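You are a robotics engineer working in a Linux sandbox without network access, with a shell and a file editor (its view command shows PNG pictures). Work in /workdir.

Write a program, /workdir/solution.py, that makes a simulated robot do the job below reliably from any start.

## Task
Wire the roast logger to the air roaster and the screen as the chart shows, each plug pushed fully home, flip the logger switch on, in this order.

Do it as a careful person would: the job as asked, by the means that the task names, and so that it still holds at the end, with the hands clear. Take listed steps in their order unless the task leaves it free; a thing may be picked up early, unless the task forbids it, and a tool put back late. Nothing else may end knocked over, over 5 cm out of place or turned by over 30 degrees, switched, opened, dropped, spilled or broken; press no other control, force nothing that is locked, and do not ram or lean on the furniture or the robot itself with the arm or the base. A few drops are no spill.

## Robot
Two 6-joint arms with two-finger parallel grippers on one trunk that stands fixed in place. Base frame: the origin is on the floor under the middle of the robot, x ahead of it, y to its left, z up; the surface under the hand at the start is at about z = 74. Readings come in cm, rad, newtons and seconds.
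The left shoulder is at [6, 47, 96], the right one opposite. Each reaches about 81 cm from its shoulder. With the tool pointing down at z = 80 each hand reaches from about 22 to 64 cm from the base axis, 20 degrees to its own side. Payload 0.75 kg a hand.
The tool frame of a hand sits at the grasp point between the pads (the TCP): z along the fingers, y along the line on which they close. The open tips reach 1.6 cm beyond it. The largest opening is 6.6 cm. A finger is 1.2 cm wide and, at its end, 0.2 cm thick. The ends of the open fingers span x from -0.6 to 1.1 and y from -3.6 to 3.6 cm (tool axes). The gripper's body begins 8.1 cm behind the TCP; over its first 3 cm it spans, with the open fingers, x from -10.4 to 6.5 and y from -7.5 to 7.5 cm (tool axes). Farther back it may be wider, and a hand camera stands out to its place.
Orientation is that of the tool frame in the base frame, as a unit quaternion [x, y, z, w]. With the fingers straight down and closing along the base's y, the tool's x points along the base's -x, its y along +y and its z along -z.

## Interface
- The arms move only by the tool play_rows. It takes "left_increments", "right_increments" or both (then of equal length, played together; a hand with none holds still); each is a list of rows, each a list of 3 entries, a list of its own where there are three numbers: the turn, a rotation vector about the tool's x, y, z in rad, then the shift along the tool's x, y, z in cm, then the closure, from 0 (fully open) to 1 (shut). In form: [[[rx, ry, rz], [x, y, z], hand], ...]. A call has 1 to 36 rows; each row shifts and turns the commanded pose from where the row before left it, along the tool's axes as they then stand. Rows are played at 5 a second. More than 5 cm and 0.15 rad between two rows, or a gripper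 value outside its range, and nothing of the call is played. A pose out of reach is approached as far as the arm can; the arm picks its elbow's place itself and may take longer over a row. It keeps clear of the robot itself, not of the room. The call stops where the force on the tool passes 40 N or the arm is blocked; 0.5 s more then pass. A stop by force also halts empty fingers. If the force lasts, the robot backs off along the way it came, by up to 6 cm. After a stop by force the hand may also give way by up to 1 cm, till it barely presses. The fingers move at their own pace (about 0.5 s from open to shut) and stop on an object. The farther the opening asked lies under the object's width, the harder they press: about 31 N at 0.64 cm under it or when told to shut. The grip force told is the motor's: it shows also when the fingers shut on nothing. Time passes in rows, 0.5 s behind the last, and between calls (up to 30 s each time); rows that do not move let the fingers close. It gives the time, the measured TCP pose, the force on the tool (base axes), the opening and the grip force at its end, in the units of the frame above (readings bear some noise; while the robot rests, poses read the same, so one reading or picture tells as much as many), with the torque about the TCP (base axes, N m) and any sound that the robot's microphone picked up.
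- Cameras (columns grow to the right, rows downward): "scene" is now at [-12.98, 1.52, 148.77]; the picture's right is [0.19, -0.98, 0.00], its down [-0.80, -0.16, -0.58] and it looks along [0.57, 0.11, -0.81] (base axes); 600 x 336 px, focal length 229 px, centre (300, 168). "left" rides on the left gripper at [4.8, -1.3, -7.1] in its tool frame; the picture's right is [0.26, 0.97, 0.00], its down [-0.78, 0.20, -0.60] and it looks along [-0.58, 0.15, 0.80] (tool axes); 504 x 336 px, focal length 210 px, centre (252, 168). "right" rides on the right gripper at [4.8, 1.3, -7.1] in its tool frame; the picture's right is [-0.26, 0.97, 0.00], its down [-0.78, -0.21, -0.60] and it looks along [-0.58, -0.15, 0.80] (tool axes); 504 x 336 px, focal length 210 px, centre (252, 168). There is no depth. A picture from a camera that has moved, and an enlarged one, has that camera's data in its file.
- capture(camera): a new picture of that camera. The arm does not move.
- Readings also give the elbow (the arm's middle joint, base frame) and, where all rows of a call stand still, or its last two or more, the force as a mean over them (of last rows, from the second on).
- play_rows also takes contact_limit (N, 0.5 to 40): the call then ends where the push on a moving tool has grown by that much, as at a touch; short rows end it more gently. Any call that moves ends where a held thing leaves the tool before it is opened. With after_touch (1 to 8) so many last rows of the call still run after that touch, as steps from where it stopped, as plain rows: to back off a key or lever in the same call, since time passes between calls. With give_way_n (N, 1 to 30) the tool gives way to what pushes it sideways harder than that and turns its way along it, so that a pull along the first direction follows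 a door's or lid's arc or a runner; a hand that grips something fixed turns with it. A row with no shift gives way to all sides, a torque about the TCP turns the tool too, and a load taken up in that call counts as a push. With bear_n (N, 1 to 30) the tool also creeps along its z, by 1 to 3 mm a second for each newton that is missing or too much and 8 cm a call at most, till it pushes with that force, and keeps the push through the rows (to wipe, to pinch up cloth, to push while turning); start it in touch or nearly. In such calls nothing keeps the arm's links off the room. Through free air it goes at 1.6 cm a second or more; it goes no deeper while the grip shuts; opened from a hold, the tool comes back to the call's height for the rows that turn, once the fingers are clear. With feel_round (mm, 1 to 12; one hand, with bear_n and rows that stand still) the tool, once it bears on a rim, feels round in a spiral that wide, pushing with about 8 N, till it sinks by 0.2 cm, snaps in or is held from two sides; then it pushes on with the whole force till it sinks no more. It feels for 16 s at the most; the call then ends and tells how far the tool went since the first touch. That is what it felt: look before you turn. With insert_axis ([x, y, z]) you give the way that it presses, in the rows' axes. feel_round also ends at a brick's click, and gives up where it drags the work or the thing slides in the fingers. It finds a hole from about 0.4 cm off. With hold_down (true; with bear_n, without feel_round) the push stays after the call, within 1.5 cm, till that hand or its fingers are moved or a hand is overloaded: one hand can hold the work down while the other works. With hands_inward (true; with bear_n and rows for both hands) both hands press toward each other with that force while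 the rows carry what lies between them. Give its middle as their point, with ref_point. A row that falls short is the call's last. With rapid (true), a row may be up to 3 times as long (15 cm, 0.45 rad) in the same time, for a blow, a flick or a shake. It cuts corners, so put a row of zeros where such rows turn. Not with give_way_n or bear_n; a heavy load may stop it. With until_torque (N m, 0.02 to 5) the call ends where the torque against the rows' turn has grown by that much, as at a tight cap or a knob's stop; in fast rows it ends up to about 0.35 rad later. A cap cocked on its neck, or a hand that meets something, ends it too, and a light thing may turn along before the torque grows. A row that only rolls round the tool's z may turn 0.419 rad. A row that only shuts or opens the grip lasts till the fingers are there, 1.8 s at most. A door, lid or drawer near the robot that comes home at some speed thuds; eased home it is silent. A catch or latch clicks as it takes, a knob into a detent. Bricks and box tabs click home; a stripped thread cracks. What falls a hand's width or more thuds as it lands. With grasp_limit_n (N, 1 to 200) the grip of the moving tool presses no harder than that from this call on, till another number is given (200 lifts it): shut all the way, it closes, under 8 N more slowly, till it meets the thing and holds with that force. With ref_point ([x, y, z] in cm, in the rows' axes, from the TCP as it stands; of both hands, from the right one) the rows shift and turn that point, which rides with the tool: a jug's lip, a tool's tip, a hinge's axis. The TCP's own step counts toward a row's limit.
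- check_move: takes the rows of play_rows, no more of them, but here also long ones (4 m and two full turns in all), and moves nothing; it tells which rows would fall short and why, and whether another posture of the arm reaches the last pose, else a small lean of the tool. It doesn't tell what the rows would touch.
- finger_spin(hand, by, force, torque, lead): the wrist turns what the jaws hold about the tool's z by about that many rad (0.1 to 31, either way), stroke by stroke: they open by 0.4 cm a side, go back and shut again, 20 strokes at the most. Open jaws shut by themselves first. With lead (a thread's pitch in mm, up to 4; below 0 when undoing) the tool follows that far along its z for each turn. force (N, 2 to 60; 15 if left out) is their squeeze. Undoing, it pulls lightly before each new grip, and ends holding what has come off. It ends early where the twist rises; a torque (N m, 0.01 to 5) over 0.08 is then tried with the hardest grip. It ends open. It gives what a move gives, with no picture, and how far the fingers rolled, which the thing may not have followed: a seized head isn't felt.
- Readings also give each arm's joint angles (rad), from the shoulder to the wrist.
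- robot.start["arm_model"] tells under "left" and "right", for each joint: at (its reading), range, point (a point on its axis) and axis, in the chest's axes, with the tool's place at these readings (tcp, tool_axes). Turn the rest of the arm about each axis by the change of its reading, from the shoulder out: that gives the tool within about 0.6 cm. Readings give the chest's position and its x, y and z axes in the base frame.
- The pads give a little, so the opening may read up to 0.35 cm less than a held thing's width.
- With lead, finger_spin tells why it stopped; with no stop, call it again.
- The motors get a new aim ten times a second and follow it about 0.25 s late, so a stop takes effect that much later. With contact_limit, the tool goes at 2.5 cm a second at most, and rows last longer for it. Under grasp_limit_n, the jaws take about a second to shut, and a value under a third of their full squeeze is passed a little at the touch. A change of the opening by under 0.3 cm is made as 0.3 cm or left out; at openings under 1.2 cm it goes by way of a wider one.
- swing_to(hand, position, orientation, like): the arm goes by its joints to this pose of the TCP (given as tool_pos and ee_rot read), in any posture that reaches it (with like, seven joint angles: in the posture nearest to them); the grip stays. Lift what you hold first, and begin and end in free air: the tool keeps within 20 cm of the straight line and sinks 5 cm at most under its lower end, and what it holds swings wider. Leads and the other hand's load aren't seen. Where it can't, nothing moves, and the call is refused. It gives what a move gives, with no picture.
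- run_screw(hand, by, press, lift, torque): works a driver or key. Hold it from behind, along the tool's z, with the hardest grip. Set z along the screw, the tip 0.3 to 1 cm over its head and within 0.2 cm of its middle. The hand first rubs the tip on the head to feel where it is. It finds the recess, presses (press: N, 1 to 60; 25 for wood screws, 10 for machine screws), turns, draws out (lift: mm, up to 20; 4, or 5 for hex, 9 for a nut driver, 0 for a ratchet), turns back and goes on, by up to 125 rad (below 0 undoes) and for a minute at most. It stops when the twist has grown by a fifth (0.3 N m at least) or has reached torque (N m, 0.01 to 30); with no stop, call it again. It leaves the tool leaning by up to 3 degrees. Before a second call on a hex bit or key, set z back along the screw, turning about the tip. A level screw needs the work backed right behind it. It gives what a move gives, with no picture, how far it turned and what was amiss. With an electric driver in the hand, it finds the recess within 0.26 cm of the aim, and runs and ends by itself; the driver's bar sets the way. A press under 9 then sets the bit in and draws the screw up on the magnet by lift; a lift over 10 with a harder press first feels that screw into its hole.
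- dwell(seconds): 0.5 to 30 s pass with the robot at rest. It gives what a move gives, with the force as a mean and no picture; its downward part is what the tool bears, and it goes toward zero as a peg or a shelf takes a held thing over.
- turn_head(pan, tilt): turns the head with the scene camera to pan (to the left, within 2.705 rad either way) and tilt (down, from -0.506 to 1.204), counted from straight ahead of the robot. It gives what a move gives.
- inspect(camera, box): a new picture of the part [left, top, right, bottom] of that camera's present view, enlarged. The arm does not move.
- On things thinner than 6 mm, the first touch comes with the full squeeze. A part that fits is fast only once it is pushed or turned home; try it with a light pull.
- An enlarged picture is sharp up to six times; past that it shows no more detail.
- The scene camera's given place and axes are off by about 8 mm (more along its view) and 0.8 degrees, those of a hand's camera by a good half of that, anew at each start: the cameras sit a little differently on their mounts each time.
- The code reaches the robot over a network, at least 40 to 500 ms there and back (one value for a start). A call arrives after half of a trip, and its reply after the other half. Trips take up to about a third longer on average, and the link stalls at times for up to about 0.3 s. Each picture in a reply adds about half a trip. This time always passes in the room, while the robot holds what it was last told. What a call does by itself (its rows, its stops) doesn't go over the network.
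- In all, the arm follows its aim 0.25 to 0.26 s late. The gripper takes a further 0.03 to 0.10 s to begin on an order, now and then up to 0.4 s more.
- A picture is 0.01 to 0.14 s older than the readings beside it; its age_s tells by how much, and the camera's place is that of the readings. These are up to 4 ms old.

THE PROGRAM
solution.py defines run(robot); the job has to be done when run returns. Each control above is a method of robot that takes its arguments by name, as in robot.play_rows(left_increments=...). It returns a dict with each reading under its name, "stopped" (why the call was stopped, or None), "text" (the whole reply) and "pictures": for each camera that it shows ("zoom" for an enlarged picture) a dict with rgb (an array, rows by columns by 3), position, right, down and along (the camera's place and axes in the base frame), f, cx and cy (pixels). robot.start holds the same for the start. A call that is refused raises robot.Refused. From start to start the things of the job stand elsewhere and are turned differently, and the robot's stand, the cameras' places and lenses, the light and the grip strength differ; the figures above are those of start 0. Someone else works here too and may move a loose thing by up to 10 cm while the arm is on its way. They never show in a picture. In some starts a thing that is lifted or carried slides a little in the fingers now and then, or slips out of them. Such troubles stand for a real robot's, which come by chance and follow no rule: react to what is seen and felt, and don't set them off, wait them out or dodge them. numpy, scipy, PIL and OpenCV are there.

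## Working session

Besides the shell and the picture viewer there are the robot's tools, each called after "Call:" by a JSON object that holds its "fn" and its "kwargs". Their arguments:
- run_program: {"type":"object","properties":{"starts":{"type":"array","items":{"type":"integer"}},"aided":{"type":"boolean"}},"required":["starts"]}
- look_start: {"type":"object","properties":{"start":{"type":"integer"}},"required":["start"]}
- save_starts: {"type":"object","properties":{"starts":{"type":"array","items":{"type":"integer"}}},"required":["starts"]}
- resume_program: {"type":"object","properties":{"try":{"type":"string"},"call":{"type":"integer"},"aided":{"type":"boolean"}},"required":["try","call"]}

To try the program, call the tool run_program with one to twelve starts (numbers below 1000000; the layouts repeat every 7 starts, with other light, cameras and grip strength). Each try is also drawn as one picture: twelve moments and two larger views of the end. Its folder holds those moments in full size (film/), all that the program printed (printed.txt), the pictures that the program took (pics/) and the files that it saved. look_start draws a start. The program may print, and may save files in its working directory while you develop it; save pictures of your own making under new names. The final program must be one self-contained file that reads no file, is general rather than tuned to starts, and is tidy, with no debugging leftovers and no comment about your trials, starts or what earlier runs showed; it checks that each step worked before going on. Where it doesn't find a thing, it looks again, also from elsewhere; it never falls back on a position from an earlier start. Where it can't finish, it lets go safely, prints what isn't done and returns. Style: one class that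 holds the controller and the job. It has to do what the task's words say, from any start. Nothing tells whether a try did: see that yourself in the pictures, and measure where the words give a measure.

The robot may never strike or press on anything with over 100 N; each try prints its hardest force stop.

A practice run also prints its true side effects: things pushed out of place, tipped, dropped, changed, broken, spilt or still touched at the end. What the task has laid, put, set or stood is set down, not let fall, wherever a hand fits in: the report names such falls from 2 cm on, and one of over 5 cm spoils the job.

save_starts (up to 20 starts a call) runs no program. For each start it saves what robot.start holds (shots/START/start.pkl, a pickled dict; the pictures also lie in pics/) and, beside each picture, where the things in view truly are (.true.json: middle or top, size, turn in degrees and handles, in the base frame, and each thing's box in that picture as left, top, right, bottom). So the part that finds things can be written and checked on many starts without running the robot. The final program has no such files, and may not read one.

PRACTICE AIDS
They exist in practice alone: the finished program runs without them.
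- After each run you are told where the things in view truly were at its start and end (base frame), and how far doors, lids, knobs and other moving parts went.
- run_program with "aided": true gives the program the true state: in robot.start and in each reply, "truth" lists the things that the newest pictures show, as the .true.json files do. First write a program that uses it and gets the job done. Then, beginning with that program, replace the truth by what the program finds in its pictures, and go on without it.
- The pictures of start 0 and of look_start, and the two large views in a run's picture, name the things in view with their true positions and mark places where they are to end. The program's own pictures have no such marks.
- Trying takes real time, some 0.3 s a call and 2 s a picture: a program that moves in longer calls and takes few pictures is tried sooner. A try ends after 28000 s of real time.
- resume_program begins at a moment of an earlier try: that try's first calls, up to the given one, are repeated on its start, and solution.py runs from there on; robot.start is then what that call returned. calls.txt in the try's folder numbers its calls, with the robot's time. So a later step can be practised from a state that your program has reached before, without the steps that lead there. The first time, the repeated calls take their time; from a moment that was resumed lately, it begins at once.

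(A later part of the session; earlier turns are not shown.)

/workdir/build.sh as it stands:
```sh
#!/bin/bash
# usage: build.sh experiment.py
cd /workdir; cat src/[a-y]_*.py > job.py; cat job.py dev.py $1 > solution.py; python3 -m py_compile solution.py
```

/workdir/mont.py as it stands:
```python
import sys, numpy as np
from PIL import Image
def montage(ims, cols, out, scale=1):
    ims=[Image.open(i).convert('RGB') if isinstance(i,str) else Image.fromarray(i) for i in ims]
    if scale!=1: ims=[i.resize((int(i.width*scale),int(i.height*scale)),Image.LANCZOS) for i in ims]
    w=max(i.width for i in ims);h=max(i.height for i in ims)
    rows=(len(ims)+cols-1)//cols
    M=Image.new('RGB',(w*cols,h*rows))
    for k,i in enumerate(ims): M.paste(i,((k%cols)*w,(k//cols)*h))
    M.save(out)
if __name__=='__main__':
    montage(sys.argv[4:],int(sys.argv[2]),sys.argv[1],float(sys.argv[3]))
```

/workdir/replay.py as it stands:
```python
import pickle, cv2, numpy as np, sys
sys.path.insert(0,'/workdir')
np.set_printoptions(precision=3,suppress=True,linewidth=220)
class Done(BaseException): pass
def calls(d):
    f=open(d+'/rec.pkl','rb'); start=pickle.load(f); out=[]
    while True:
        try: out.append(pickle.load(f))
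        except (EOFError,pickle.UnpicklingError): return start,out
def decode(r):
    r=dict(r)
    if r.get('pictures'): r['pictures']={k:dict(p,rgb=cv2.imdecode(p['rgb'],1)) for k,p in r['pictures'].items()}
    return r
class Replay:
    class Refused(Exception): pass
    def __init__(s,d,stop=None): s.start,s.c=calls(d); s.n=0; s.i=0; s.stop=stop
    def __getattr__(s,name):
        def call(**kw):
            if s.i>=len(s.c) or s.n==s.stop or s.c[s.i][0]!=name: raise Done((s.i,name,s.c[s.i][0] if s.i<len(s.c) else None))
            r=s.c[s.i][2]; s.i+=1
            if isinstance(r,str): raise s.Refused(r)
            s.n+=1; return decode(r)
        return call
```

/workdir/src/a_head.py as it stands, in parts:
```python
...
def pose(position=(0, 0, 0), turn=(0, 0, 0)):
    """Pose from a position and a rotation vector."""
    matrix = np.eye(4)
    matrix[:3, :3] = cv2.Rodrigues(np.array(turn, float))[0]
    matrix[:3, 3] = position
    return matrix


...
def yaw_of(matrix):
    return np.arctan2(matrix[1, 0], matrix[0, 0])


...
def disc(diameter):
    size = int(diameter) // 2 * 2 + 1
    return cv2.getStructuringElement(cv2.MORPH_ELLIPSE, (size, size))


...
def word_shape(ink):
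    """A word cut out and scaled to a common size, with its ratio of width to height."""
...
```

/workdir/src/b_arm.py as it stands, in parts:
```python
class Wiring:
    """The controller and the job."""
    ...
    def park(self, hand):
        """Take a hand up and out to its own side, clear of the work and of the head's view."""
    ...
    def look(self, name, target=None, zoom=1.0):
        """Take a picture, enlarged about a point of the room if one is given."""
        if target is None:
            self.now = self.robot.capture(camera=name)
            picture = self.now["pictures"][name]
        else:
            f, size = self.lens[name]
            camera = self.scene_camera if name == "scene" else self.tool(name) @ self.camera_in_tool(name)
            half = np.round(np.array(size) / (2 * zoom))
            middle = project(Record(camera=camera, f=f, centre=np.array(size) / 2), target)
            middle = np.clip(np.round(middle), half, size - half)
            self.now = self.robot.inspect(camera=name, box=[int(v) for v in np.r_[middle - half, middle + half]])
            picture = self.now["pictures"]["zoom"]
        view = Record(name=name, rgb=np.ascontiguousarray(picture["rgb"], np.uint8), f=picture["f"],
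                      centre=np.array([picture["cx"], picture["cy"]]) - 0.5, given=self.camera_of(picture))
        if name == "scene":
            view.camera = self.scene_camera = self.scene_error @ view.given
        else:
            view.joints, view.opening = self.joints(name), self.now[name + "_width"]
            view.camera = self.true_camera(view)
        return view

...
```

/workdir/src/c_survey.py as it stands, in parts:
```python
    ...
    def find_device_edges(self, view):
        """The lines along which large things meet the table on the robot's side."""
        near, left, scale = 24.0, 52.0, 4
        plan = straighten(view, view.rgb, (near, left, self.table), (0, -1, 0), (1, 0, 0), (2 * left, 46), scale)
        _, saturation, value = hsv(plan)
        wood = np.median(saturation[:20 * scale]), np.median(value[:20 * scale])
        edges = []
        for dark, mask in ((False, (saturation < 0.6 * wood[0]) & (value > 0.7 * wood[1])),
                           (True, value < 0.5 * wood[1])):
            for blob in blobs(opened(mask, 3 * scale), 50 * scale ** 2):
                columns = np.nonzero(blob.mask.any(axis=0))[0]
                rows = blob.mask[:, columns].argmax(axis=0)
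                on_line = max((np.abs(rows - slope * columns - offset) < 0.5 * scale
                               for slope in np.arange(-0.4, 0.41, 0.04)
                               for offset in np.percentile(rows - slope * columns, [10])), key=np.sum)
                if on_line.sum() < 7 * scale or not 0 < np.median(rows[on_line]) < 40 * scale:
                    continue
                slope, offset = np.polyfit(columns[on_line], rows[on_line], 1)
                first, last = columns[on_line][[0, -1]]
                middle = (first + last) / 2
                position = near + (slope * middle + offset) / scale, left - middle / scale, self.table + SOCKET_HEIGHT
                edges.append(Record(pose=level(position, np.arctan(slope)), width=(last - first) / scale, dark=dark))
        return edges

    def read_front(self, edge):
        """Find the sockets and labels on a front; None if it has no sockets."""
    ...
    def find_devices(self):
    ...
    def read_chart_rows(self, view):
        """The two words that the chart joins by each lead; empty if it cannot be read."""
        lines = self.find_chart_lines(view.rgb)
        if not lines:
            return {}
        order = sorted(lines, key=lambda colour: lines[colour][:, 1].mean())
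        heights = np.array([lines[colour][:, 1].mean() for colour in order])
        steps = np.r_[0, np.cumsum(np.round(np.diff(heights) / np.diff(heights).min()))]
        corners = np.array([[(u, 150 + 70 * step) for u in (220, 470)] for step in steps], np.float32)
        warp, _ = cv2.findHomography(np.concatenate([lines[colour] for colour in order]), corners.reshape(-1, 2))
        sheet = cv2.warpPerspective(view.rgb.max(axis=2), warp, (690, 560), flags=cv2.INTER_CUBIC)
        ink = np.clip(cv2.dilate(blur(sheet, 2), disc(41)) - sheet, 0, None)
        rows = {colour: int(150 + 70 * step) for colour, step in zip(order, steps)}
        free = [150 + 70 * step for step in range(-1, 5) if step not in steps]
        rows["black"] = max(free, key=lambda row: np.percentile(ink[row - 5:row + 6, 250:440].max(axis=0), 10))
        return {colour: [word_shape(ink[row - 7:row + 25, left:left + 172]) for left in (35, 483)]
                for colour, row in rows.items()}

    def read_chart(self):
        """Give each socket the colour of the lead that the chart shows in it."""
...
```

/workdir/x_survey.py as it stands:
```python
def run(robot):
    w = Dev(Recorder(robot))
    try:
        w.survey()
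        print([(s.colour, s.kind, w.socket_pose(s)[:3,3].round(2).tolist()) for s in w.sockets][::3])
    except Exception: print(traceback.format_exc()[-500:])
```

```bash
cd /workdir && python3 -c "
import replay
st,c=replay.calls('runs/008_start0')
print([k for k in st])
for n,kw,r in c:
    print(n, {k:(v if 'incr' not in k else len(v)) for k,v in kw.items()}, [k for k in r][:5] if not isinstance(r,str) else r, len(r))
print(c[-1][2]['text'])
print({k:v for k,v in c[-1][2]['pictures']['zoom'].items() if k!='rgb'})
for n,kw,r in c:
    if n=='capture': print(r['text']); print(list(r)); break
print(c[0][2]['text'], list(c[0][2]), c[0][2].get('pictures',{}).keys())
"
```

```text
['stopped', 'text', 'time_s', 'left_tool_pos', 'left_ee_rot', 'left_force', 'left_torque', 'left_width', 'left_gripper_force', 'left_joint angles', 'left_elbow', 'right_tool_pos', 'right_ee_rot', 'right_force', 'right_torque', 'right_width', 'right_gripper_force', 'right_joint angles', 'right_elbow', 'chest position', 'chest axes', 'head pan, tilt', 'pictures', 'arm_model']
play_rows {'left_increments': 7} ['stopped', 'text', 'time_s', 'left_tool_pos', 'left_ee_rot'] 24
play_rows {'right_increments': 7} ['stopped', 'text', 'time_s', 'left_tool_pos', 'left_ee_rot'] 24
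turn_head {'pan': 0, 'tilt': 0.78} ['stopped', 'text', 'time_s', 'left_tool_pos', 'left_ee_rot'] 23
capture {'camera': 'scene'} ['stopped', 'text', 'taken', 'pictures'] 4
inspect {'camera': 'scene', 'box': [190, 150, 290, 206]} ['stopped', 'text', '6.00 times; it has an f, cx and cy of its own', 'pictures'] 4
inspect {'camera': 'scene', 'box': [321, 150, 421, 206]} ['stopped', 'text', '6.00 times; it has an f, cx and cy of its own', 'pictures'] 4
inspect {'camera': 'scene', 'box': [255, 151, 355, 207]} ['stopped', 'text', '6.00 times; it has an f, cx and cy of its own', 'pictures'] 4
inspect {'camera': 'scene', 'box': [244, 135, 344, 191]} ['stopped', 'text', '6.00 times; it has an f, cx and cy of its own', 'pictures'] 4
turn_head {'pan': 0.1, 'tilt': 0.7} ['stopped', 'text', 'time_s', 'left_tool_pos', 'left_ee_rot'] 23
capture {'camera': 'scene'} ['stopped', 'text', 'taken', 'pictures'] 4
inspect {'camera': 'scene', 'box': [204, 166, 304, 222]} ['stopped', 'text', '6.00 times; it has an f, cx and cy of its own', 'pictures'] 4
inspect {'camera': 'scene', 'box': [342, 176, 442, 232]} ['stopped', 'text', '6.00 times; it has an f, cx and cy of its own', 'pictures'] 4
inspect {'camera': 'scene', 'box': [273, 172, 373, 228]} ['stopped', 'text', '6.00 times; it has an f, cx and cy of its own', 'pictures'] 4
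inspect {'camera': 'scene', 'box': [264, 155, 364, 211]} ['stopped', 'text', '6.00 times; it has an f, cx and cy of its own', 'pictures'] 4
inspect {'camera': 'scene', 'box': [185, 66, 457, 218]} ['stopped', 'text', '2.21 times; it has an f, cx and cy of its own', 'pictures'] 4
inspect {'camera': 'scene', 'box': [264, 90, 414, 174]} ['stopped', 'text', '4.00 times; it has an f, cx and cy of its own', 'pictures'] 4
4.00 times; it has an f, cx and cy of its own
{'position': array([-11.46,   0.91, 150.92]), 'right': array([ 0.098, -0.995,  0.   ]), 'down': array([-0.643, -0.063, -0.763]), 'along': array([ 0.76 ,  0.075, -0.646]), 'f': 916.7, 'cx': 144.0, 'cy': 312.0, 'age_s': 0.13}
taken
['stopped', 'text', 'taken', 'pictures']
time_s: 2.0
left_tool_pos: [28.26, 44.08, 103.99]
left_ee_rot: [-0.003, 1.0, -0.006, 0.002]
left_force: [5.2, -0.9, 2.4]
left_torque: [0.01, -0.08, 0.1]
left_width: 6.59
left_gripper_force: 0.1
left_joint angles: [0.12, -0.447, 0.0, 2.073, 0.012, 1.51, 0.124]
left_elbow: [-1.59, 47.9, 125.59]
right_tool_pos: [31.49, -16.09, 110.82]
right_ee_rot: [-0.003, 1.0, -0.005, -0.007]
right_force: [0.6, 1.7, 0.8]
right_torque: [-0.11, 0.0, -0.05]
right_width: 6.59
right_gripper_force: 0.0
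right_joint angles: [0.88, 0.175, 0.0, 1.183, 0.005, 1.801, 0.874]
right_elbow: [13.08, -38.52, 124.51]
left joints allow a turn about the tool's z of: [3.142, -2.793]
chest position: [-0.01, 0.0, 96.01]
chest axes: [[1.0, 0.0, 0.0], [0.0, 1.0, 0.0], [0.0, 0.0, 1.0]]
head pan, tilt: [0.195, 0.951] ['stopped', 'text', 'time_s', 'left_tool_pos', 'left_ee_rot', 'left_force', 'left_torque', 'left_width', 'left_gripper_force', 'left_joint angles', 'left_elbow', 'right_tool_pos', 'right_ee_rot', 'right_force', 'right_torque', 'right_width', 'right_gripper_force', 'right_joint angles', 'right_elbow', "left joints allow a turn about the tool's z of", 'chest position', 'chest axes', 'head pan, tilt', 'pictures'] dict_keys([])
```

```bash
cd /workdir && python3 - <<'E'
import re
s=open('src/b_arm.py').read()
s=s.replace('''            self.now = self.robot.capture(camera=name)
            picture = self.now["pictures"][name]
''','''            picture = self.robot.capture(camera=name)["pictures"][name]
''')
s=s.replace('''            self.now = self.robot.inspect(camera=name, box=[int(v) for v in np.r_[middle - half, middle + half]])
            picture = self.now["pictures"]["zoom"]
''','''            box = [int(v) for v in np.r_[middle - half, middle + half]]
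            picture = self.robot.inspect(camera=name, box=box)["pictures"]["zoom"]
''')
open('src/b_arm.py','w').write(s)
E
./build.sh x_survey.py && cat > t1.py <<'E'
import replay, job, numpy as np, cv2
from mont import montage
r=replay.Replay('runs/008_start0')
w=job.Wiring(r)
for h in job.HANDS: w.park(h)
w.now=r.turn_head(pan=0,tilt=0.78)
v=w.look('scene')
ed=w.find_device_edges(v)
ims=[v.rgb]
for e in ed:
    print(e.pose[:3,3], job.yaw_of(e.pose), e.width, e.dark)
    f=w.read_front(e)
    print(None if f is None else (f.kinds, f.pixels.round(1).tolist()))
st,c=replay.calls('runs/008_start0')
ims+=[replay.decode(c[i][2])['pictures']['zoom']['rgb'] for i in range(4,8)]
montage(ims,2,'v/a.png',1)
E
python3 t1.py
```

```text
[53.1 25.  78. ] -0.020144443598623506 13.0 False
(['pair', 'pair', 'jack'], [[228.3, 192.8], [300.4, 192.5], [372.3, 192.1]])
[ 53.128 -29.75   78.   ] 0.027326328171994884 10.5 True
(['net'], [[293.8, 188.1]])
[52.879 -2.    78.   ] 0.005151130251111045 23.5 True
(['jack', 'pair', 'pair', 'pair', 'net'], [[161.8, 185.2], [233.5, 184.7], [305.0, 184.3], [376.5, 183.9], [447.8, 183.5]])
[62.444  2.5   78.   ] -0.18808542066366915 18.5 True
None
```

View /workdir/v/a.png

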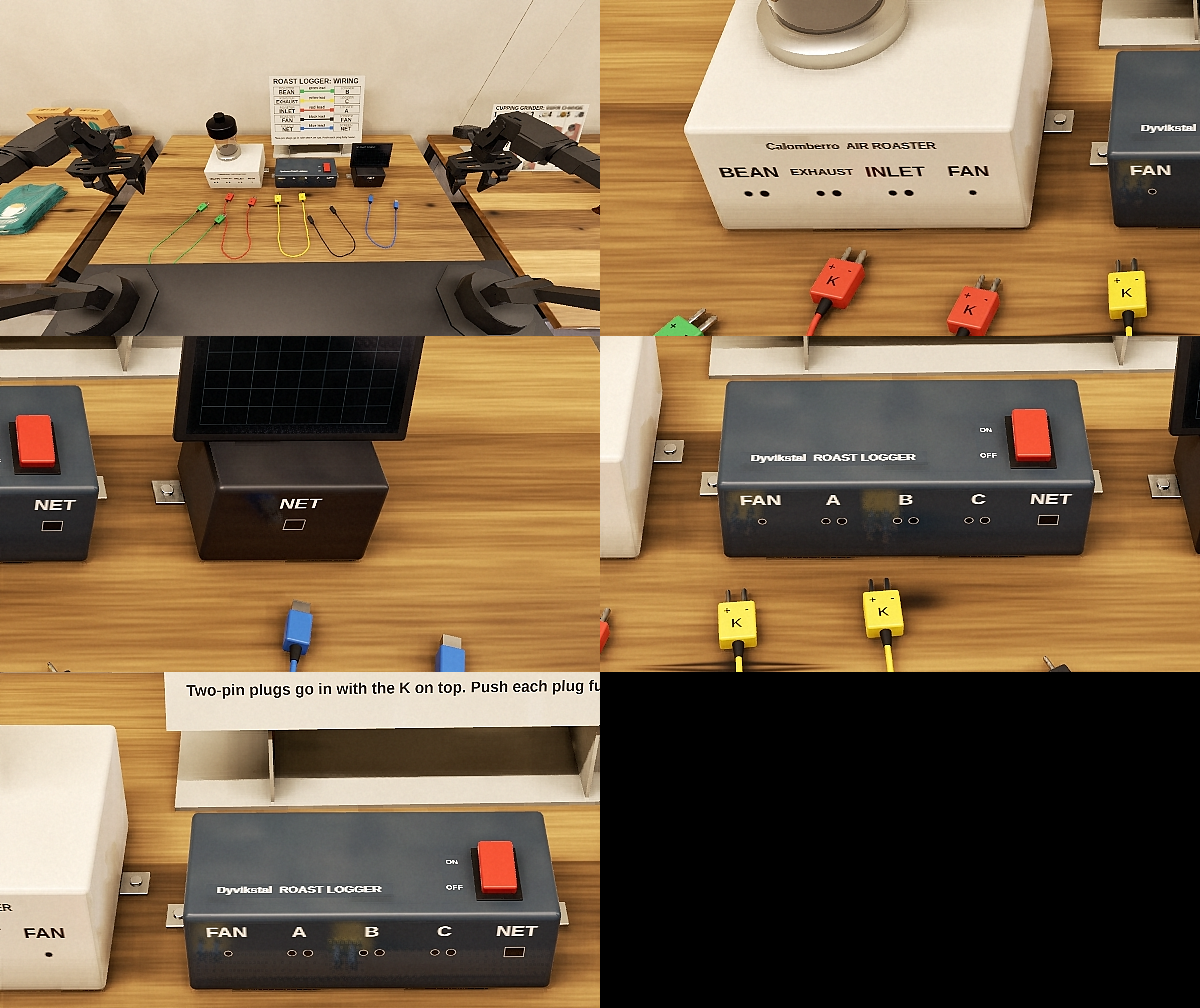

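```bash
cd /workdir && python3 - <<'E'
s=open('src/c_survey.py').read()
s=s.replace('''                first, last = columns[on_line][[0, -1]]
''','''                first, last = columns[np.abs(rows - slope * columns - offset) < 2.5 * scale][[0, -1]]
''')
open('src/c_survey.py','w').write(s)
E
./build.sh x_survey.py && python3 t1.py
```

```text
[53.09 24.5  78.  ] -0.020144443598623506 14.5 False
(['pair', 'pair', 'jack'], [[228.3, 192.8], [300.4, 192.5], [372.3, 192.1]])
[ 53.142 -30.25   78.   ] 0.027326328171994884 13.0 True
(['net'], [[293.8, 188.1]])
[52.882 -2.5   78.   ] 0.005151130251111045 27.0 True
(['jack', 'pair', 'pair', 'pair', 'net'], [[161.8, 185.2], [233.5, 184.7], [305.0, 184.3], [376.5, 183.9], [447.8, 183.5]])
[62.301  1.75  78.   ] -0.18808542066366915 20.0 True
None
```

Call:
{"fn": "run_program", "kwargs": {"starts": [0,16,17]}}

```text
start 0: the program ran to its end; ended at 10 s after 19 calls; force stops 0; side effects: none; picture: runs/009_start0/film.png
truly, at the start (base frame, cm): green lead middle [28.8, 42.0, 74.3]; green plug middle [43.9, 37.7, 74.6], turned -124.0 degrees; green plug middle [38.3, 29.5, 74.6], turned -124.0 degrees; yellow lead middle [33.4, 1.8, 74.3]; yellow plug middle [47.8, 8.1, 74.6], turned -85.0 degrees; yellow plug middle [48.7, -1.9, 74.6], turned -85.0 degrees; red lead middle [33.2, 22.8, 74.3]; red plug middle [49.0, 28.0, 74.6], turned -105.0 degrees; red plug middle [46.4, 18.4, 74.6], turned -105.0 degrees; black lead middle [30.0, -14.2, 74.3]; black plug middle [37.9, -4.8, 74.7], turned -64.0 degrees; black plug middle [42.2, -13.8, 74.7], turned -64.0 degrees; blue lead middle [34.3, -31.0, 74.3]; blue plug middle [47.3, -29.9, 74.7], turned -108.0 degrees; blue plug middle [44.1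, -39.5, 74.7], turned -108.0 degrees; logger switch middle [58.0, -12.3, 82.6], turned to 8.0 degrees (shut 8.0, open -8.0)
truly, at the end (base frame, cm): green lead middle [28.8, 42.0, 74.3]; green plug middle [43.9, 37.7, 74.6], turned -124.0 degrees; green plug middle [38.3, 29.5, 74.6], turned -124.0 degrees; yellow lead middle [33.4, 1.8, 74.3]; yellow plug middle [47.8, 8.1, 74.6], turned -85.0 degrees; yellow plug middle [48.7, -1.9, 74.6], turned -85.0 degrees; red lead middle [33.2, 22.8, 74.3]; red plug middle [49.0, 28.0, 74.6], turned -105.0 degrees; red plug middle [46.4, 18.4, 74.6], turned -105.0 degrees; black lead middle [30.0, -14.2, 74.3]; black plug middle [37.9, -4.8, 74.7], turned -64.0 degrees; black plug middle [42.2, -13.8, 74.7], turned -64.0 degrees; blue lead middle [34.3, -31.0, 74.3]; blue plug middle [47.3, -29.9, 74.7], turned -108.0 degrees; blue plug middle [44.1, -39.5, 74.7], turned -108.0 degrees; logger switch middle [58.0, -12.3, 82.6], turned to 8.0 degrees (shut 8.0, open -8.0)
truly, parts that move: logger switch turns from 8 (shut) to -8 (open) degrees: 8 at the start, 8 to 8 on the way, 8 at the end
Traceback (most recent call last):
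  File "solution.py", line 871, in run
    w.survey()
    ~~~~~~~~^^
  File "solution.py", line 828, in survey
    self.read_chart()
    ~~~~~~~~~~~~~~~^^
  File "solution.py", line 634, in read_chart
    raise Trouble("the chart could not be read")
<run_path>.Trouble: the chart could not be read

start 16: the program ran to its end; ended at 20 s after 19 calls; force stops 0; side effects: none; picture: runs/009_start16/film.png
truly, at the start (base frame, cm): green lead middle [30.2, 33.6, 74.3]; green plug middle [42.4, 43.5, 74.6], turned -70.0 degrees; green plug middle [45.9, 34.1, 74.6], turned -70.0 degrees; yellow lead middle [33.3, 1.0, 74.3]; yellow plug middle [46.9, 8.9, 74.6], turned -78.0 degrees; yellow plug middle [48.9, -0.9, 74.6], turned -78.0 degrees; red lead middle [33.7, 19.4, 74.3]; red plug middle [48.1, 25.5, 74.6], turned -86.0 degrees; red plug middle [48.9, 15.6, 74.6], turned -86.0 degrees; black lead middle [35.2, -10.2, 74.3]; black plug middle [46.4, -5.4, 74.7], turned -91.0 degrees; black plug middle [46.2, -15.4, 74.7], turned -91.0 degrees; blue lead middle [33.3, -26.5, 74.3]; blue plug middle [45.7, -22.7, 74.7], turned -95.0 degrees; blue plug middle [44.8, -32.6, 74.7], turned -95.0 degrees; logger switch middle [58.0, -12.3, 82.6], turned to 8.0 degrees (shut 8.0, open -8.0)
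truly, at the end (base frame, cm): green lead middle [30.2, 33.6, 74.3]; green plug middle [42.4, 43.5, 74.6], turned -70.0 degrees; green plug middle [45.9, 34.1, 74.6], turned -70.0 degrees; yellow lead middle [33.3, 1.0, 74.3]; yellow plug middle [46.9, 8.9, 74.6], turned -78.0 degrees; yellow plug middle [48.9, -0.9, 74.6], turned -78.0 degrees; red lead middle [33.7, 19.4, 74.3]; red plug middle [48.1, 25.5, 74.6], turned -86.0 degrees; red plug middle [48.9, 15.6, 74.6], turned -86.0 degrees; black lead middle [35.2, -10.2, 74.3]; black plug middle [46.4, -5.4, 74.7], turned -91.0 degrees; black plug middle [46.2, -15.4, 74.7], turned -91.0 degrees; blue lead middle [33.3, -26.5, 74.3]; blue plug middle [45.7, -22.7, 74.7], turned -95.0 degrees; blue plug middle [44.8, -32.6, 74.7], turned -95.0 degrees; logger switch middle [58.0, -12.3, 82.6], turned to 8.0 degrees (shut 8.0, open -8.0)
truly, parts that move: logger switch turns from 8 (shut) to -8 (open) degrees: 8 at the start, 8 to 8 on the way, 8 at the end
Traceback (most recent call last):
  File "solution.py", line 871, in run
    w.survey()
    ~~~~~~~~^^
  File "solution.py", line 828, in survey
    self.read_chart()
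    ~~~~~~~~~~~~~~~^^
  File "solution.py", line 634, in read_chart
    raise Trouble("the chart could not be read")
<run_path>.Trouble: the chart could not be read

start 17: the program ran to its end; ended at 11 s after 19 calls; force stops 0; side effects: none; picture: runs/009_start17/film.png
truly, at the start (base frame, cm): green lead middle [29.5, 33.6, 74.3]; green plug middle [44.4, 38.6, 74.6], turned -90.0 degrees; green plug middle [44.4, 28.6, 74.6], turned -90.0 degrees; yellow lead middle [30.1, 6.2, 74.4]; yellow plug middle [45.8, 7.4, 74.6], turned -101.0 degrees; yellow plug middle [43.1, -2.3, 74.6], turned -107.0 degrees; red lead middle [34.0, 17.2, 74.4]; red plug middle [49.1, 22.9, 74.6], turned -87.0 degrees; red plug middle [48.5, 13.2, 74.6], turned -91.0 degrees; black lead middle [34.2, -8.7, 74.3]; black plug middle [46.4, -8.6, 74.7], turned -114.0 degrees; black plug middle [42.4, -17.8, 74.7], turned -114.0 degrees; blue lead middle [34.7, -26.4, 74.3]; blue plug middle [47.5, -28.9, 74.7], turned -124.0 degrees; blue plug middle [41.9, -37.2, 74.7], turned -124.0 degrees; logger switch middle [58.0, -12.3, 82.6], turned to 8.0 degrees (shut 8.0, open -8.0)
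truly, at the end (base frame, cm): green lead middle [29.5, 33.6, 74.3]; green plug middle [44.4, 38.6, 74.6], turned -90.0 degrees; green plug middle [44.4, 28.6, 74.6], turned -90.0 degrees; yellow lead middle [30.1, 6.2, 74.4]; yellow plug middle [45.8, 7.4, 74.6], turned -101.0 degrees; yellow plug middle [43.1, -2.3, 74.6], turned -107.0 degrees; red lead middle [34.0, 17.2, 74.4]; red plug middle [49.1, 22.9, 74.6], turned -87.0 degrees; red plug middle [48.5, 13.2, 74.6], turned -91.0 degrees; black lead middle [34.2, -8.7, 74.3]; black plug middle [46.4, -8.6, 74.7], turned -114.0 degrees; black plug middle [42.4, -17.8, 74.7], turned -114.0 degrees; blue lead middle [34.7, -26.4, 74.3]; blue plug middle [47.5, -28.9, 74.7], turned -124.0 degrees; blue plug middle [41.9, -37.2, 74.7], turned -124.0 degrees; logger switch middle [58.0, -12.3, 82.6], turned to 8.0 degrees (shut 8.0, open -8.0)
truly, parts that move: logger switch turns from 8 (shut) to -8 (open) degrees: 8 at the start, 8 to 8 on the way, 8 at the end
Traceback (most recent call last):
  File "solution.py", line 871, in run
    w.survey()
    ~~~~~~~~^^
  File "solution.py", line 828, in survey
    self.read_chart()
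    ~~~~~~~~~~~~~~~^^
  File "solution.py", line 634, in read_chart
    raise Trouble("the chart could not be read")
<run_path>.Trouble: the chart could not be read
```

```bash
cd /workdir && cat runs/009_start0/log.txt runs/009_start16/log.txt; cat > t1.py <<'E'
import replay, job, numpy as np, cv2, sys
from mont import montage
ims=[]
class W(job.Wiring):
    def note(s,tag,**kw):
        if tag=='chart':
            print(kw['likeness'].round(2)); 
            a=np.vstack([np.hstack([w.picture/w.picture.max()*255,k.word.picture/k.word.picture.max()*255]) for (c,w),k in zip(kw['words'],s.sockets)])
            print([round(w.ratio,2) for c,w in kw['words']],[round(k.word.ratio,2) for k in s.sockets])
            ims.append(cv2.resize(np.dstack([a.astype(np.uint8)]*3),None,fx=1.4,fy=1.4))
    def look(s,*a):
        v=super().look(*a); ims.append(v.rgb); return v
r=replay.Replay(sys.argv[1])
w=W(r)
for h in job.HANDS: w.park(h)
w.find_devices(); ims.clear()
try: w.read_chart()
except BaseException as e: print(repr(e))
montage(ims[:6],2,'v/a.png',1)
E
python3 t1.py runs/009_start16
```

```text
[9 5s] chart 
[11 5s] chart 
[13 5s] chart 
[15 5s] chart 
[17 5s] chart 
[19 5s] chart 
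[9 7s] chart 
[11 7s] chart 
[13 7s] chart 
[15 7s] chart 
[17 7s] chart 
[19 7s] chart 
[[ 0.91 -0.19  0.1  -9.   -9.   -9.   -0.84 -0.73 -0.75 -9.  ]
 [-0.71 -1.16 -0.71 -9.   -9.   -9.   -0.38  0.74  0.35 -9.  ]
 [-0.19  0.8  -0.1  -9.   -9.   -9.   -0.98 -1.1  -1.11 -9.  ]
 [ 0.09 -0.19  0.01 -9.   -9.   -9.   -0.83 -0.53 -0.51 -9.  ]
 [ 0.06 -0.2   0.93 -9.   -9.   -9.   -0.9  -0.77 -0.57 -9.  ]
 [-0.75 -0.83 -0.71 -9.   -9.   -9.    0.06 -0.05 -0.08 -9.  ]
 [-9.   -9.   -9.   -9.    0.84 -9.   -9.   -9.   -9.    0.87]
 [-9.   -9.   -9.   -9.    0.64 -9.   -9.   -9.   -9.    0.74]
 [-9.   -9.   -9.    0.9  -9.    0.9  -9.   -9.   -9.   -9.  ]
 [-9.   -9.   -9.    0.91 -9.    0.88 -9.   -9.   -9.   -9.  ]]
[3.89, 0.82, 6.58, 3.19, 3.9, 1.12, 2.66, 2.38, 2.59, 2.68] [4.03, 6.5, 4.18, 2.79, 2.8, 2.57, 0.95, 0.83, 0.92, 2.64]
[[ 0.91 -0.19  0.1  -9.   -9.   -9.   -0.84 -0.73 -0.75 -9.  ]
 [-0.71 -1.16 -0.71 -9.   -9.   -9.   -0.37  0.74  0.35 -9.  ]
 [-0.18  0.8  -0.1  -9.   -9.   -9.   -0.98 -1.1  -1.11 -9.  ]
 [ 0.04 -0.24 -0.02 -9.   -9.   -9.   -0.84 -0.52 -0.48 -9.  ]
 [ 0.06 -0.2   0.93 -9.   -9.   -9.   -0.9  -0.77 -0.57 -9.  ]
 [-0.67 -0.82 -0.58 -9.   -9.   -9.   -0.13 -0.14 -0.11 -9.  ]
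 [-9.   -9.   -9.   -9.    0.83 -9.   -9.   -9.   -9.    0.87]
 [-9.   -9.   -9.   -9.    0.64 -9.   -9.   -9.   -9.    0.73]
 [-9.   -9.   -9.    0.9  -9.    0.9  -9.   -9.   -9.   -9.  ]
 [-9.   -9.   -9.   -0.18 -9.   -0.3  -9.   -9.   -9.   -9.  ]]
[3.89, 0.82, 6.58, 3.22, 3.9, 1.31, 2.66, 2.38, 2.59, 3.16] [4.03, 6.5, 4.18, 2.79, 2.8, 2.57, 0.95, 0.83, 0.92, 2.64]
[[ 0.92 -0.19  0.1  -9.   -9.   -9.   -0.84 -0.73 -0.75 -9.  ]
 [-0.7  -1.14 -0.7  -9.   -9.   -9.   -0.35  0.75  0.31 -9.  ]
 [-0.18  0.78 -0.09 -9.   -9.   -9.   -0.98 -1.1  -1.11 -9.  ]
 [ 0.06 -0.22 -0.01 -9.   -9.   -9.   -0.83 -0.52 -0.48 -9.  ]
 [ 0.08 -0.16  0.94 -9.   -9.   -9.   -0.91 -0.78 -0.58 -9.  ]
 [-0.73 -0.8  -0.68 -9.   -9.   -9.    0.01 -0.1  -0.11 -9.  ]
 [-9.   -9.   -9.   -9.    0.82 -9.   -9.   -9.   -9.    0.86]
 [-9.   -9.   -9.   -9.    0.66 -9.   -9.   -9.   -9.    0.75]
 [-9.   -9.   -9.    0.91 -9.    0.9  -9.   -9.   -9.   -9.  ]
 [-9.   -9.   -9.   -0.14 -9.   -0.23 -9.   -9.   -9.   -9.  ]]
[3.89, 0.82, 6.58, 3.19, 3.93, 1.22, 2.66, 2.41, 2.59, 3.0] [4.03, 6.5, 4.18, 2.79, 2.8, 2.57, 0.95, 0.83, 0.92, 2.64]
[[ 0.92 -0.19  0.12 -9.   -9.   -9.   -0.84 -0.73 -0.75 -9.  ]
 [-0.73 -1.16 -0.73 -9.   -9.   -9.   -0.27  0.8   0.42 -9.  ]
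 [-0.36 -0.13 -0.38 -9.   -9.   -9.   -0.83 -1.02 -1.04 -9.  ]
 [-0.1  -0.42 -0.28 -9.   -9.   -9.   -0.68 -0.62 -0.52 -9.  ]
 [ 0.08 -0.2   0.94 -9.   -9.   -9.   -0.93 -0.78 -0.58 -9.  ]
 [-0.26 -0.59 -0.41 -9.   -9.   -9.   -0.59 -0.48 -0.54 -9.  ]
 [-9.   -9.   -9.   -9.    0.83 -9.   -9.   -9.   -9.    0.89]
 [-9.   -9.   -9.   -9.    0.87 -9.   -9.   -9.   -9.    0.88]
 [-9.   -9.   -9.    0.92 -9.    0.89 -9.   -9.   -9.   -9.  ]
 [-9.   -9.   -9.    0.73 -9.    0.72 -9.   -9.   -9.   -9.  ]]
[3.86, 0.86, 5.45, 2.94, 4.07, 2.22, 2.66, 2.75, 2.68, 2.34] [4.03, 6.5, 4.18, 2.79, 2.8, 2.57, 0.95, 0.83, 0.92, 2.64]
[[ 0.92 -0.21  0.11 -9.   -9.   -9.   -0.83 -0.72 -0.76 -9.  ]
 [ 0.15 -0.16  0.08 -9.   -9.   -9.   -0.86 -0.49 -0.44 -9.  ]
 [-0.16  0.78 -0.06 -9.   -9.   -9.   -1.   -1.08 -1.09 -9.  ]
 [-0.76 -1.15 -0.58 -9.   -9.   -9.   -0.27  0.42  0.88 -9.  ]
 [ 0.12 -0.17  0.96 -9.   -9.   -9.   -0.91 -0.79 -0.6  -9.  ]
 [-0.83 -1.04 -0.93 -9.   -9.   -9.    0.88  0.03 -0.11 -9.  ]
 [-9.   -9.   -9.   -9.    0.13 -9.   -9.   -9.   -9.    0.15]
 [-9.   -9.   -9.   -9.    0.88 -9.   -9.   -9.   -9.    0.87]
 [-9.   -9.   -9.    0.54 -9.    0.52 -9.   -9.   -9.   -9.  ]
 [-9.   -9.   -9.    0.89 -9.    0.9  -9.   -9.   -9.   -9.  ]]
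[3.86, 3.16, 6.54, 0.89, 4.04, 0.89, 2.84, 2.75, 2.44, 2.59] [4.03, 6.5, 4.18, 2.79, 2.8, 2.57, 0.95, 0.83, 0.92, 2.64]
[[ 0.92 -0.19  0.1  -9.   -9.   -9.   -0.84 -0.73 -0.75 -9.  ]
 [-0.71 -1.16 -0.71 -9.   -9.   -9.   -0.37  0.75  0.35 -9.  ]
 [-0.18  0.79 -0.1  -9.   -9.   -9.   -0.98 -1.1  -1.11 -9.  ]
 [ 0.05 -0.23 -0.02 -9.   -9.   -9.   -0.83 -0.52 -0.48 -9.  ]
 [ 0.06 -0.21  0.92 -9.   -9.   -9.   -0.9  -0.77 -0.57 -9.  ]
 [-0.67 -0.82 -0.58 -9.   -9.   -9.   -0.13 -0.14 -0.11 -9.  ]
 [-9.   -9.   -9.   -9.    0.83 -9.   -9.   -9.   -9.    0.87]
 [-9.   -9.   -9.   -9.    0.63 -9.   -9.   -9.   -9.    0.73]
 [-9.   -9.   -9.    0.9  -9.    0.9  -9.   -9.   -9.   -9.  ]
 [-9.   -9.   -9.   -0.09 -9.   -0.24 -9.   -9.   -9.   -9.  ]]
[3.89, 0.82, 6.58, 3.22, 3.9, 1.31, 2.66, 2.38, 2.59, 3.38] [4.03, 6.5, 4.18, 2.79, 2.8, 2.57, 0.95, 0.83, 0.92, 2.64]
Trouble('the chart could not be read')
```

View /workdir/v/a.png

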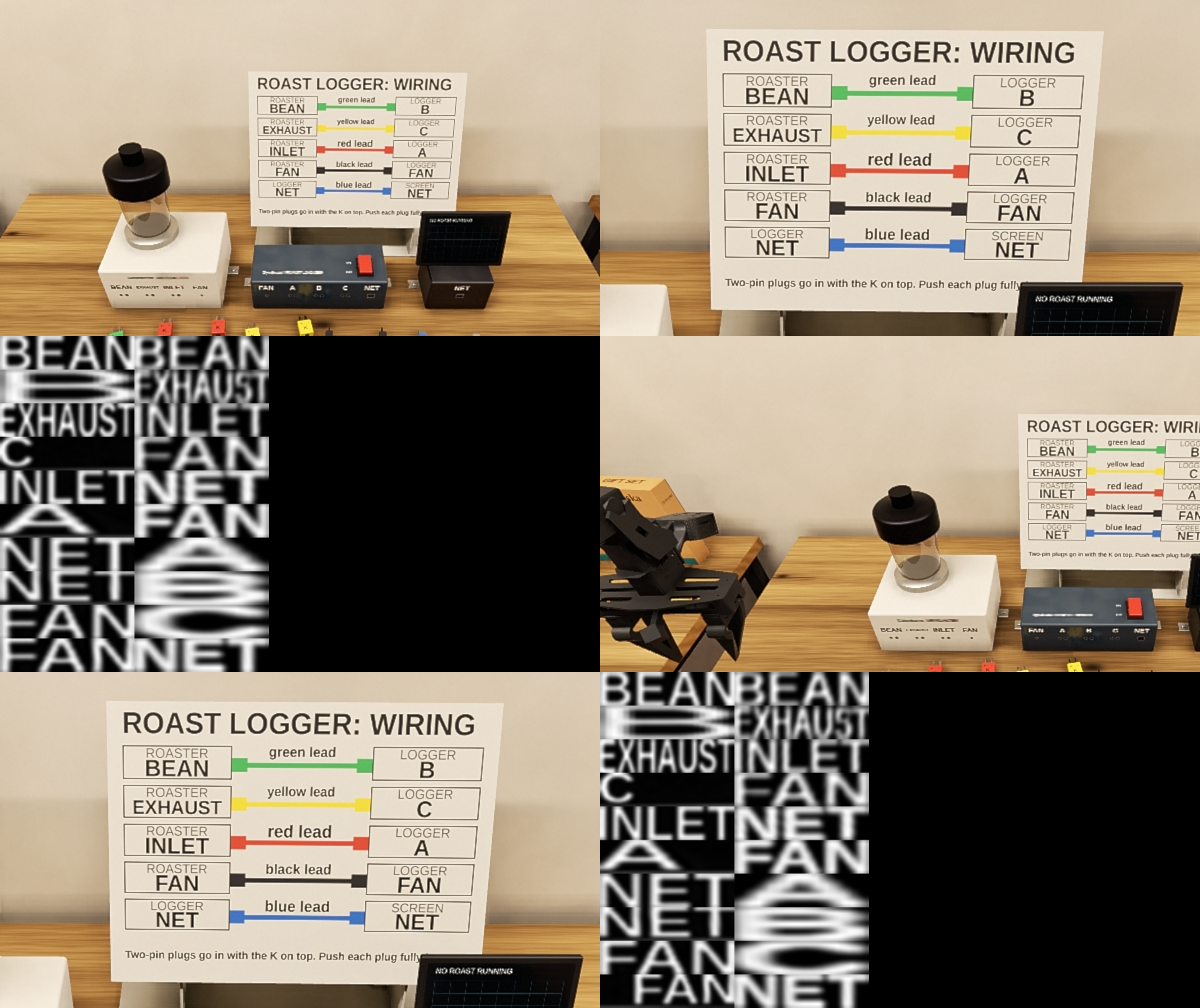

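```bash
cd /workdir && cat > t1.py <<'E'
import replay, job, numpy as np, cv2, sys
from mont import montage
ims=[]
orig=cv2.warpPerspective
def wp(im,*a,**k):
    o=orig(im,*a,**k)
    if o.shape==(560,690):
        d=np.dstack([o]*3)
        for r in range(150,431,70):
            for l in (35,483): cv2.rectangle(d,(l,r-7),(l+172,r+25),(255,0,0),1)
        ims.append(d)
    return o
cv2.warpPerspective=wp
for d in ['runs/009_start16','runs/009_start0','runs/009_start17']:
    r=replay.Replay(d)
    w=job.Wiring(r)
    for h in job.HANDS: w.park(h)
    try: w.find_devices(); w.read_chart()
    except BaseException as e: print(repr(e))
print(len(ims))
montage([ims[i] for i in (0,3,6,12)],2,'v/a.png',0.9)
E
python3 t1.py
```

```text
Trouble('the chart could not be read')
Trouble('the chart could not be read')
Trouble('the chart could not be read')
18
```

View /workdir/v/a.png

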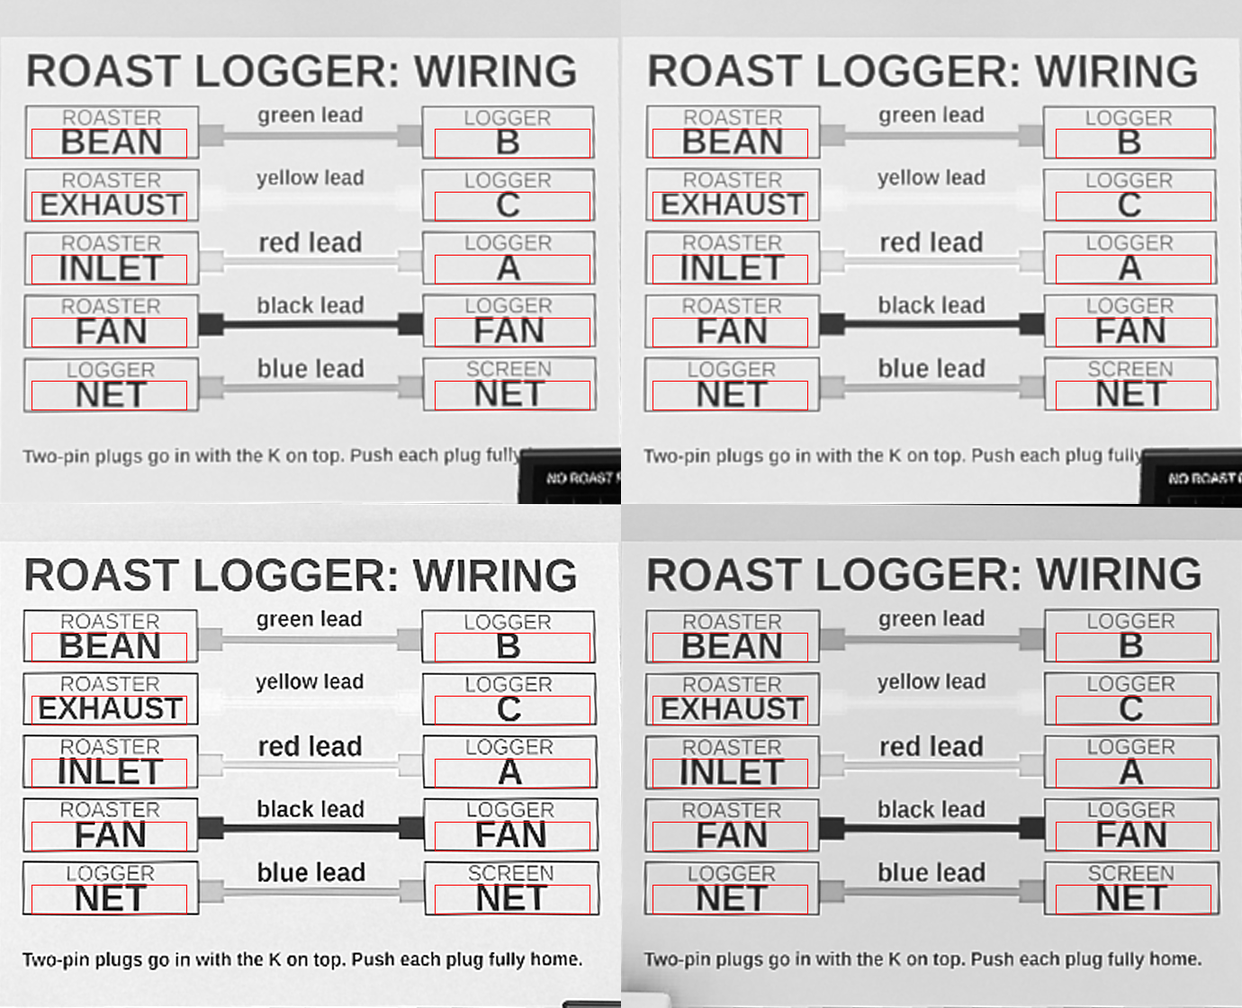

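```bash
cd /workdir && python3 - <<'E'
s=open('src/c_survey.py').read()
s=s.replace('''        return {colour: [word_shape(ink[row - 7:row + 25, left:left + 172]) for left in (35, 483)]
''','''        bold = cv2.morphologyEx(ink, cv2.MORPH_OPEN, np.ones((4, 4))) > 0.4 * np.percentile(ink, 99)
        ink = ink * cv2.dilate(bold.astype(np.uint8), disc(7))
        return {colour: [word_shape(ink[row - 8:row + 24, left:left + 172]) for left in (35, 483)]
''')
open('src/c_survey.py','w').write(s)
E
./build.sh x_survey.py; cat > t1.py <<'E'
import replay, job, numpy as np, cv2, sys
from scipy.optimize import linear_sum_assignment as lsa
class W(job.Wiring):
    def note(s,tag,**kw):
        if tag=='chart':
            L=kw['likeness']; p=lsa(-L); print(L[p].round(2), p[1]); L[:]=-9
for d in ['runs/009_start16','runs/009_start0','runs/009_start17']:
    r=replay.Replay(d)
    w=W(r)
    for h in job.HANDS: w.park(h)
    try: w.find_devices(); w.read_chart()
    except BaseException as e: print(repr(e))
E
python3 t1.py
```

```text
[0.9  0.72 0.77 0.85 0.92 0.88 0.84 0.86 0.9  0.92] [0 7 1 8 2 6 4 9 3 5]
[0.91 0.72 0.77 0.89 0.93 0.88 0.84 0.86 0.9  0.9 ] [0 7 1 8 2 6 4 9 3 5]
[0.92 0.73 0.77 0.85 0.94 0.86 0.87 0.84 0.91 0.92] [0 7 1 8 2 6 9 4 3 5]
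[0.92 0.76 0.75 0.83 0.93 0.82 0.86 0.87 0.92 0.91] [0 7 1 8 2 6 9 4 3 5]
[0.9  0.75 0.76 0.89 0.94 0.88 0.91 0.88 0.88 0.89] [0 7 1 8 2 6 9 4 3 5]
[0.9  0.72 0.77 0.89 0.92 0.88 0.84 0.86 0.9  0.91] [0 7 1 8 2 6 4 9 3 5]
Trouble('the chart could not be read')
[0.91 0.74 0.8  0.87 0.86 0.93 0.95 0.87 0.92 0.91] [0 7 1 8 2 6 4 9 3 5]
[0.9  0.74 0.78 0.88 0.95 0.93 0.92 0.87 0.9  0.91] [0 7 1 8 2 6 4 9 3 5]
[0.9  0.76 0.79 0.91 0.94 0.91 0.95 0.87 0.91 0.9 ] [0 7 1 8 2 6 4 9 3 5]
[0.94 0.73 0.8  0.92 0.86 0.92 0.95 0.87 0.92 0.91] [0 7 1 8 2 6 4 9 3 5]
[0.91 0.87 0.77 0.62 0.94 0.94 0.81 0.95 0.91 0.93] [0 7 1 8 2 6 9 4 3 5]
[0.92 0.86 0.78 0.61 0.94 0.94 0.81 0.93 0.91 0.89] [0 7 1 8 2 6 9 4 3 5]
Trouble('the chart could not be read')
[0.96 0.83 0.75 0.87 0.94 0.91 0.9  0.91 0.93 0.95] [0 7 1 8 2 6 4 9 5 3]
[0.95 0.84 0.77 0.87 0.94 0.91 0.9  0.91 0.93 0.96] [0 7 1 8 2 6 4 9 5 3]
[0.95 0.86 0.78 0.82 0.96 0.91 0.87 0.93 0.95 0.95] [0 7 1 8 2 6 4 9 5 3]
[0.95 0.84 0.77 0.87 0.94 0.91 0.9  0.91 0.93 0.96] [0 7 1 8 2 6 4 9 5 3]
[0.96 0.83 0.79 0.87 0.94 0.91 0.9  0.91 0.93 0.95] [0 7 1 8 2 6 4 9 5 3]
[0.95 0.83 0.77 0.87 0.94 0.91 0.9  0.91 0.93 0.96] [0 7 1 8 2 6 4 9 5 3]
Trouble('the chart could not be read')
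```

Call:
{"fn": "run_program", "kwargs": {"starts": [0,16], "aided": true}}

```text
start 0: the program ran to its end; ended at 53 s after 53 calls; force stops 0; side effects: none; picture: runs/010_start0/film.png
truly, at the start (base frame, cm): green lead middle [28.8, 42.0, 74.3]; green plug middle [43.9, 37.7, 74.6], turned -124.0 degrees; green plug middle [38.3, 29.5, 74.6], turned -124.0 degrees; yellow lead middle [33.4, 1.8, 74.3]; yellow plug middle [47.8, 8.1, 74.6], turned -85.0 degrees; yellow plug middle [48.7, -1.9, 74.6], turned -85.0 degrees; red lead middle [33.2, 22.8, 74.3]; red plug middle [49.0, 28.0, 74.6], turned -105.0 degrees; red plug middle [46.4, 18.4, 74.6], turned -105.0 degrees; black lead middle [30.0, -14.2, 74.3]; black plug middle [37.9, -4.8, 74.7], turned -64.0 degrees; black plug middle [42.2, -13.8, 74.7], turned -64.0 degrees; blue lead middle [34.3, -31.0, 74.3]; blue plug middle [47.3, -29.9, 74.7], turned -108.0 degrees; blue plug middle [44.1, -39.5, 74.7], turned -108.0 degrees; logger switch middle [58.0, -12.3, 82.6], turned to 8.0 degrees (shut 8.0, open -8.0)
truly, at the end (base frame, cm): green lead middle [28.8, 42.0, 74.3]; green plug middle [43.9, 37.7, 74.6], turned -124.0 degrees; green plug middle [38.3, 29.5, 74.6], turned -124.0 degrees; yellow lead middle [33.4, 1.8, 74.3]; yellow plug middle [47.8, 8.1, 74.6], turned -85.0 degrees; yellow plug middle [48.7, -1.9, 74.6], turned -85.0 degrees; red lead middle [33.2, 22.8, 74.3]; red plug middle [49.0, 28.0, 74.6], turned -105.0 degrees; red plug middle [46.4, 18.4, 74.6], turned -105.0 degrees; black lead middle [30.0, -14.2, 74.3]; black plug middle [37.9, -4.8, 74.7], turned -64.0 degrees; black plug middle [42.2, -13.8, 74.7], turned -64.0 degrees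; blue lead middle [34.3, -31.0, 74.3]; blue plug middle [47.3, -29.9, 74.7], turned -108.0 degrees; blue plug middle [44.1, -39.5, 74.7], turned -108.0 degrees; logger switch middle [58.0, -12.3, 82.6], turned to 8.0 degrees (shut 8.0, open -8.0)
truly, parts that move: logger switch turns from 8 (shut) to -8 (open) degrees: 8 at the start, 8 to 8 on the way, 8 at the end
[('green', 'pair', [54.85, 33.25, 78.14]), ('black', 'jack', [54.6, 18.25, 78.14]), ('red', 'pair', [54.41, 0.7, 78.14]), ('blue', 'net', [54.25, -14.3, 78.14])]

start 16: the program ran to its end; ended at 71 s after 47 calls; force stops 0; side effects: none; picture: runs/010_start16/film.png
truly, at the start (base frame, cm): green lead middle [30.2, 33.6, 74.3]; green plug middle [42.4, 43.5, 74.6], turned -70.0 degrees; green plug middle [45.9, 34.1, 74.6], turned -70.0 degrees; yellow lead middle [33.3, 1.0, 74.3]; yellow plug middle [46.9, 8.9, 74.6], turned -78.0 degrees; yellow plug middle [48.9, -0.9, 74.6], turned -78.0 degrees; red lead middle [33.7, 19.4, 74.3]; red plug middle [48.1, 25.5, 74.6], turned -86.0 degrees; red plug middle [48.9, 15.6, 74.6], turned -86.0 degrees; black lead middle [35.2, -10.2, 74.3]; black plug middle [46.4, -5.4, 74.7], turned -91.0 degrees; black plug middle [46.2, -15.4, 74.7], turned -91.0 degrees; blue lead middle [33.3, -26.5, 74.3]; blue plug middle [45.7, -22.7, 74.7], turned -95.0 degrees; blue plug middle [44.8, -32.6, 74.7], turned -95.0 degrees; logger switch middle [58.0, -12.3, 82.6], turned to 8.0 degrees (shut 8.0, open -8.0)
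truly, at the end (base frame, cm): green lead middle [30.2, 33.6, 74.3]; green plug middle [42.4, 43.5, 74.6], turned -70.0 degrees; green plug middle [45.9, 34.1, 74.6], turned -70.0 degrees; yellow lead middle [33.3, 1.0, 74.3]; yellow plug middle [46.9, 8.9, 74.6], turned -78.0 degrees; yellow plug middle [48.9, -0.9, 74.6], turned -78.0 degrees; red lead middle [33.7, 19.4, 74.3]; red plug middle [48.1, 25.5, 74.6], turned -86.0 degrees; red plug middle [48.9, 15.6, 74.6], turned -86.0 degrees; black lead middle [35.2, -10.2, 74.3]; black plug middle [46.4, -5.4, 74.7], turned -91.0 degrees; black plug middle [46.2, -15.4, 74.7], turned -91.0 degrees; blue lead middle [33.3, -26.5, 74.3]; blue plug middle [45.7, -22.7, 74.7], turned -95.0 degrees; blue plug middle [44.8, -32.6, 74.7], turned -95.0 degrees; logger switch middle [58.0, -12.3, 82.6], turned to 8.0 degrees (shut 8.0, open -8.0)
truly, parts that move: logger switch turns from 8 (shut) to -8 (open) degrees: 8 at the start, 8 to 8 on the way, 8 at the end
[('green', 'pair', [54.61, 33.73, 78.09]), ('black', 'jack', [54.45, 18.73, 78.09]), ('red', 'pair', [54.28, 1.22, 78.09]), ('blue', 'net', [54.18, -13.78, 78.09])]
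```

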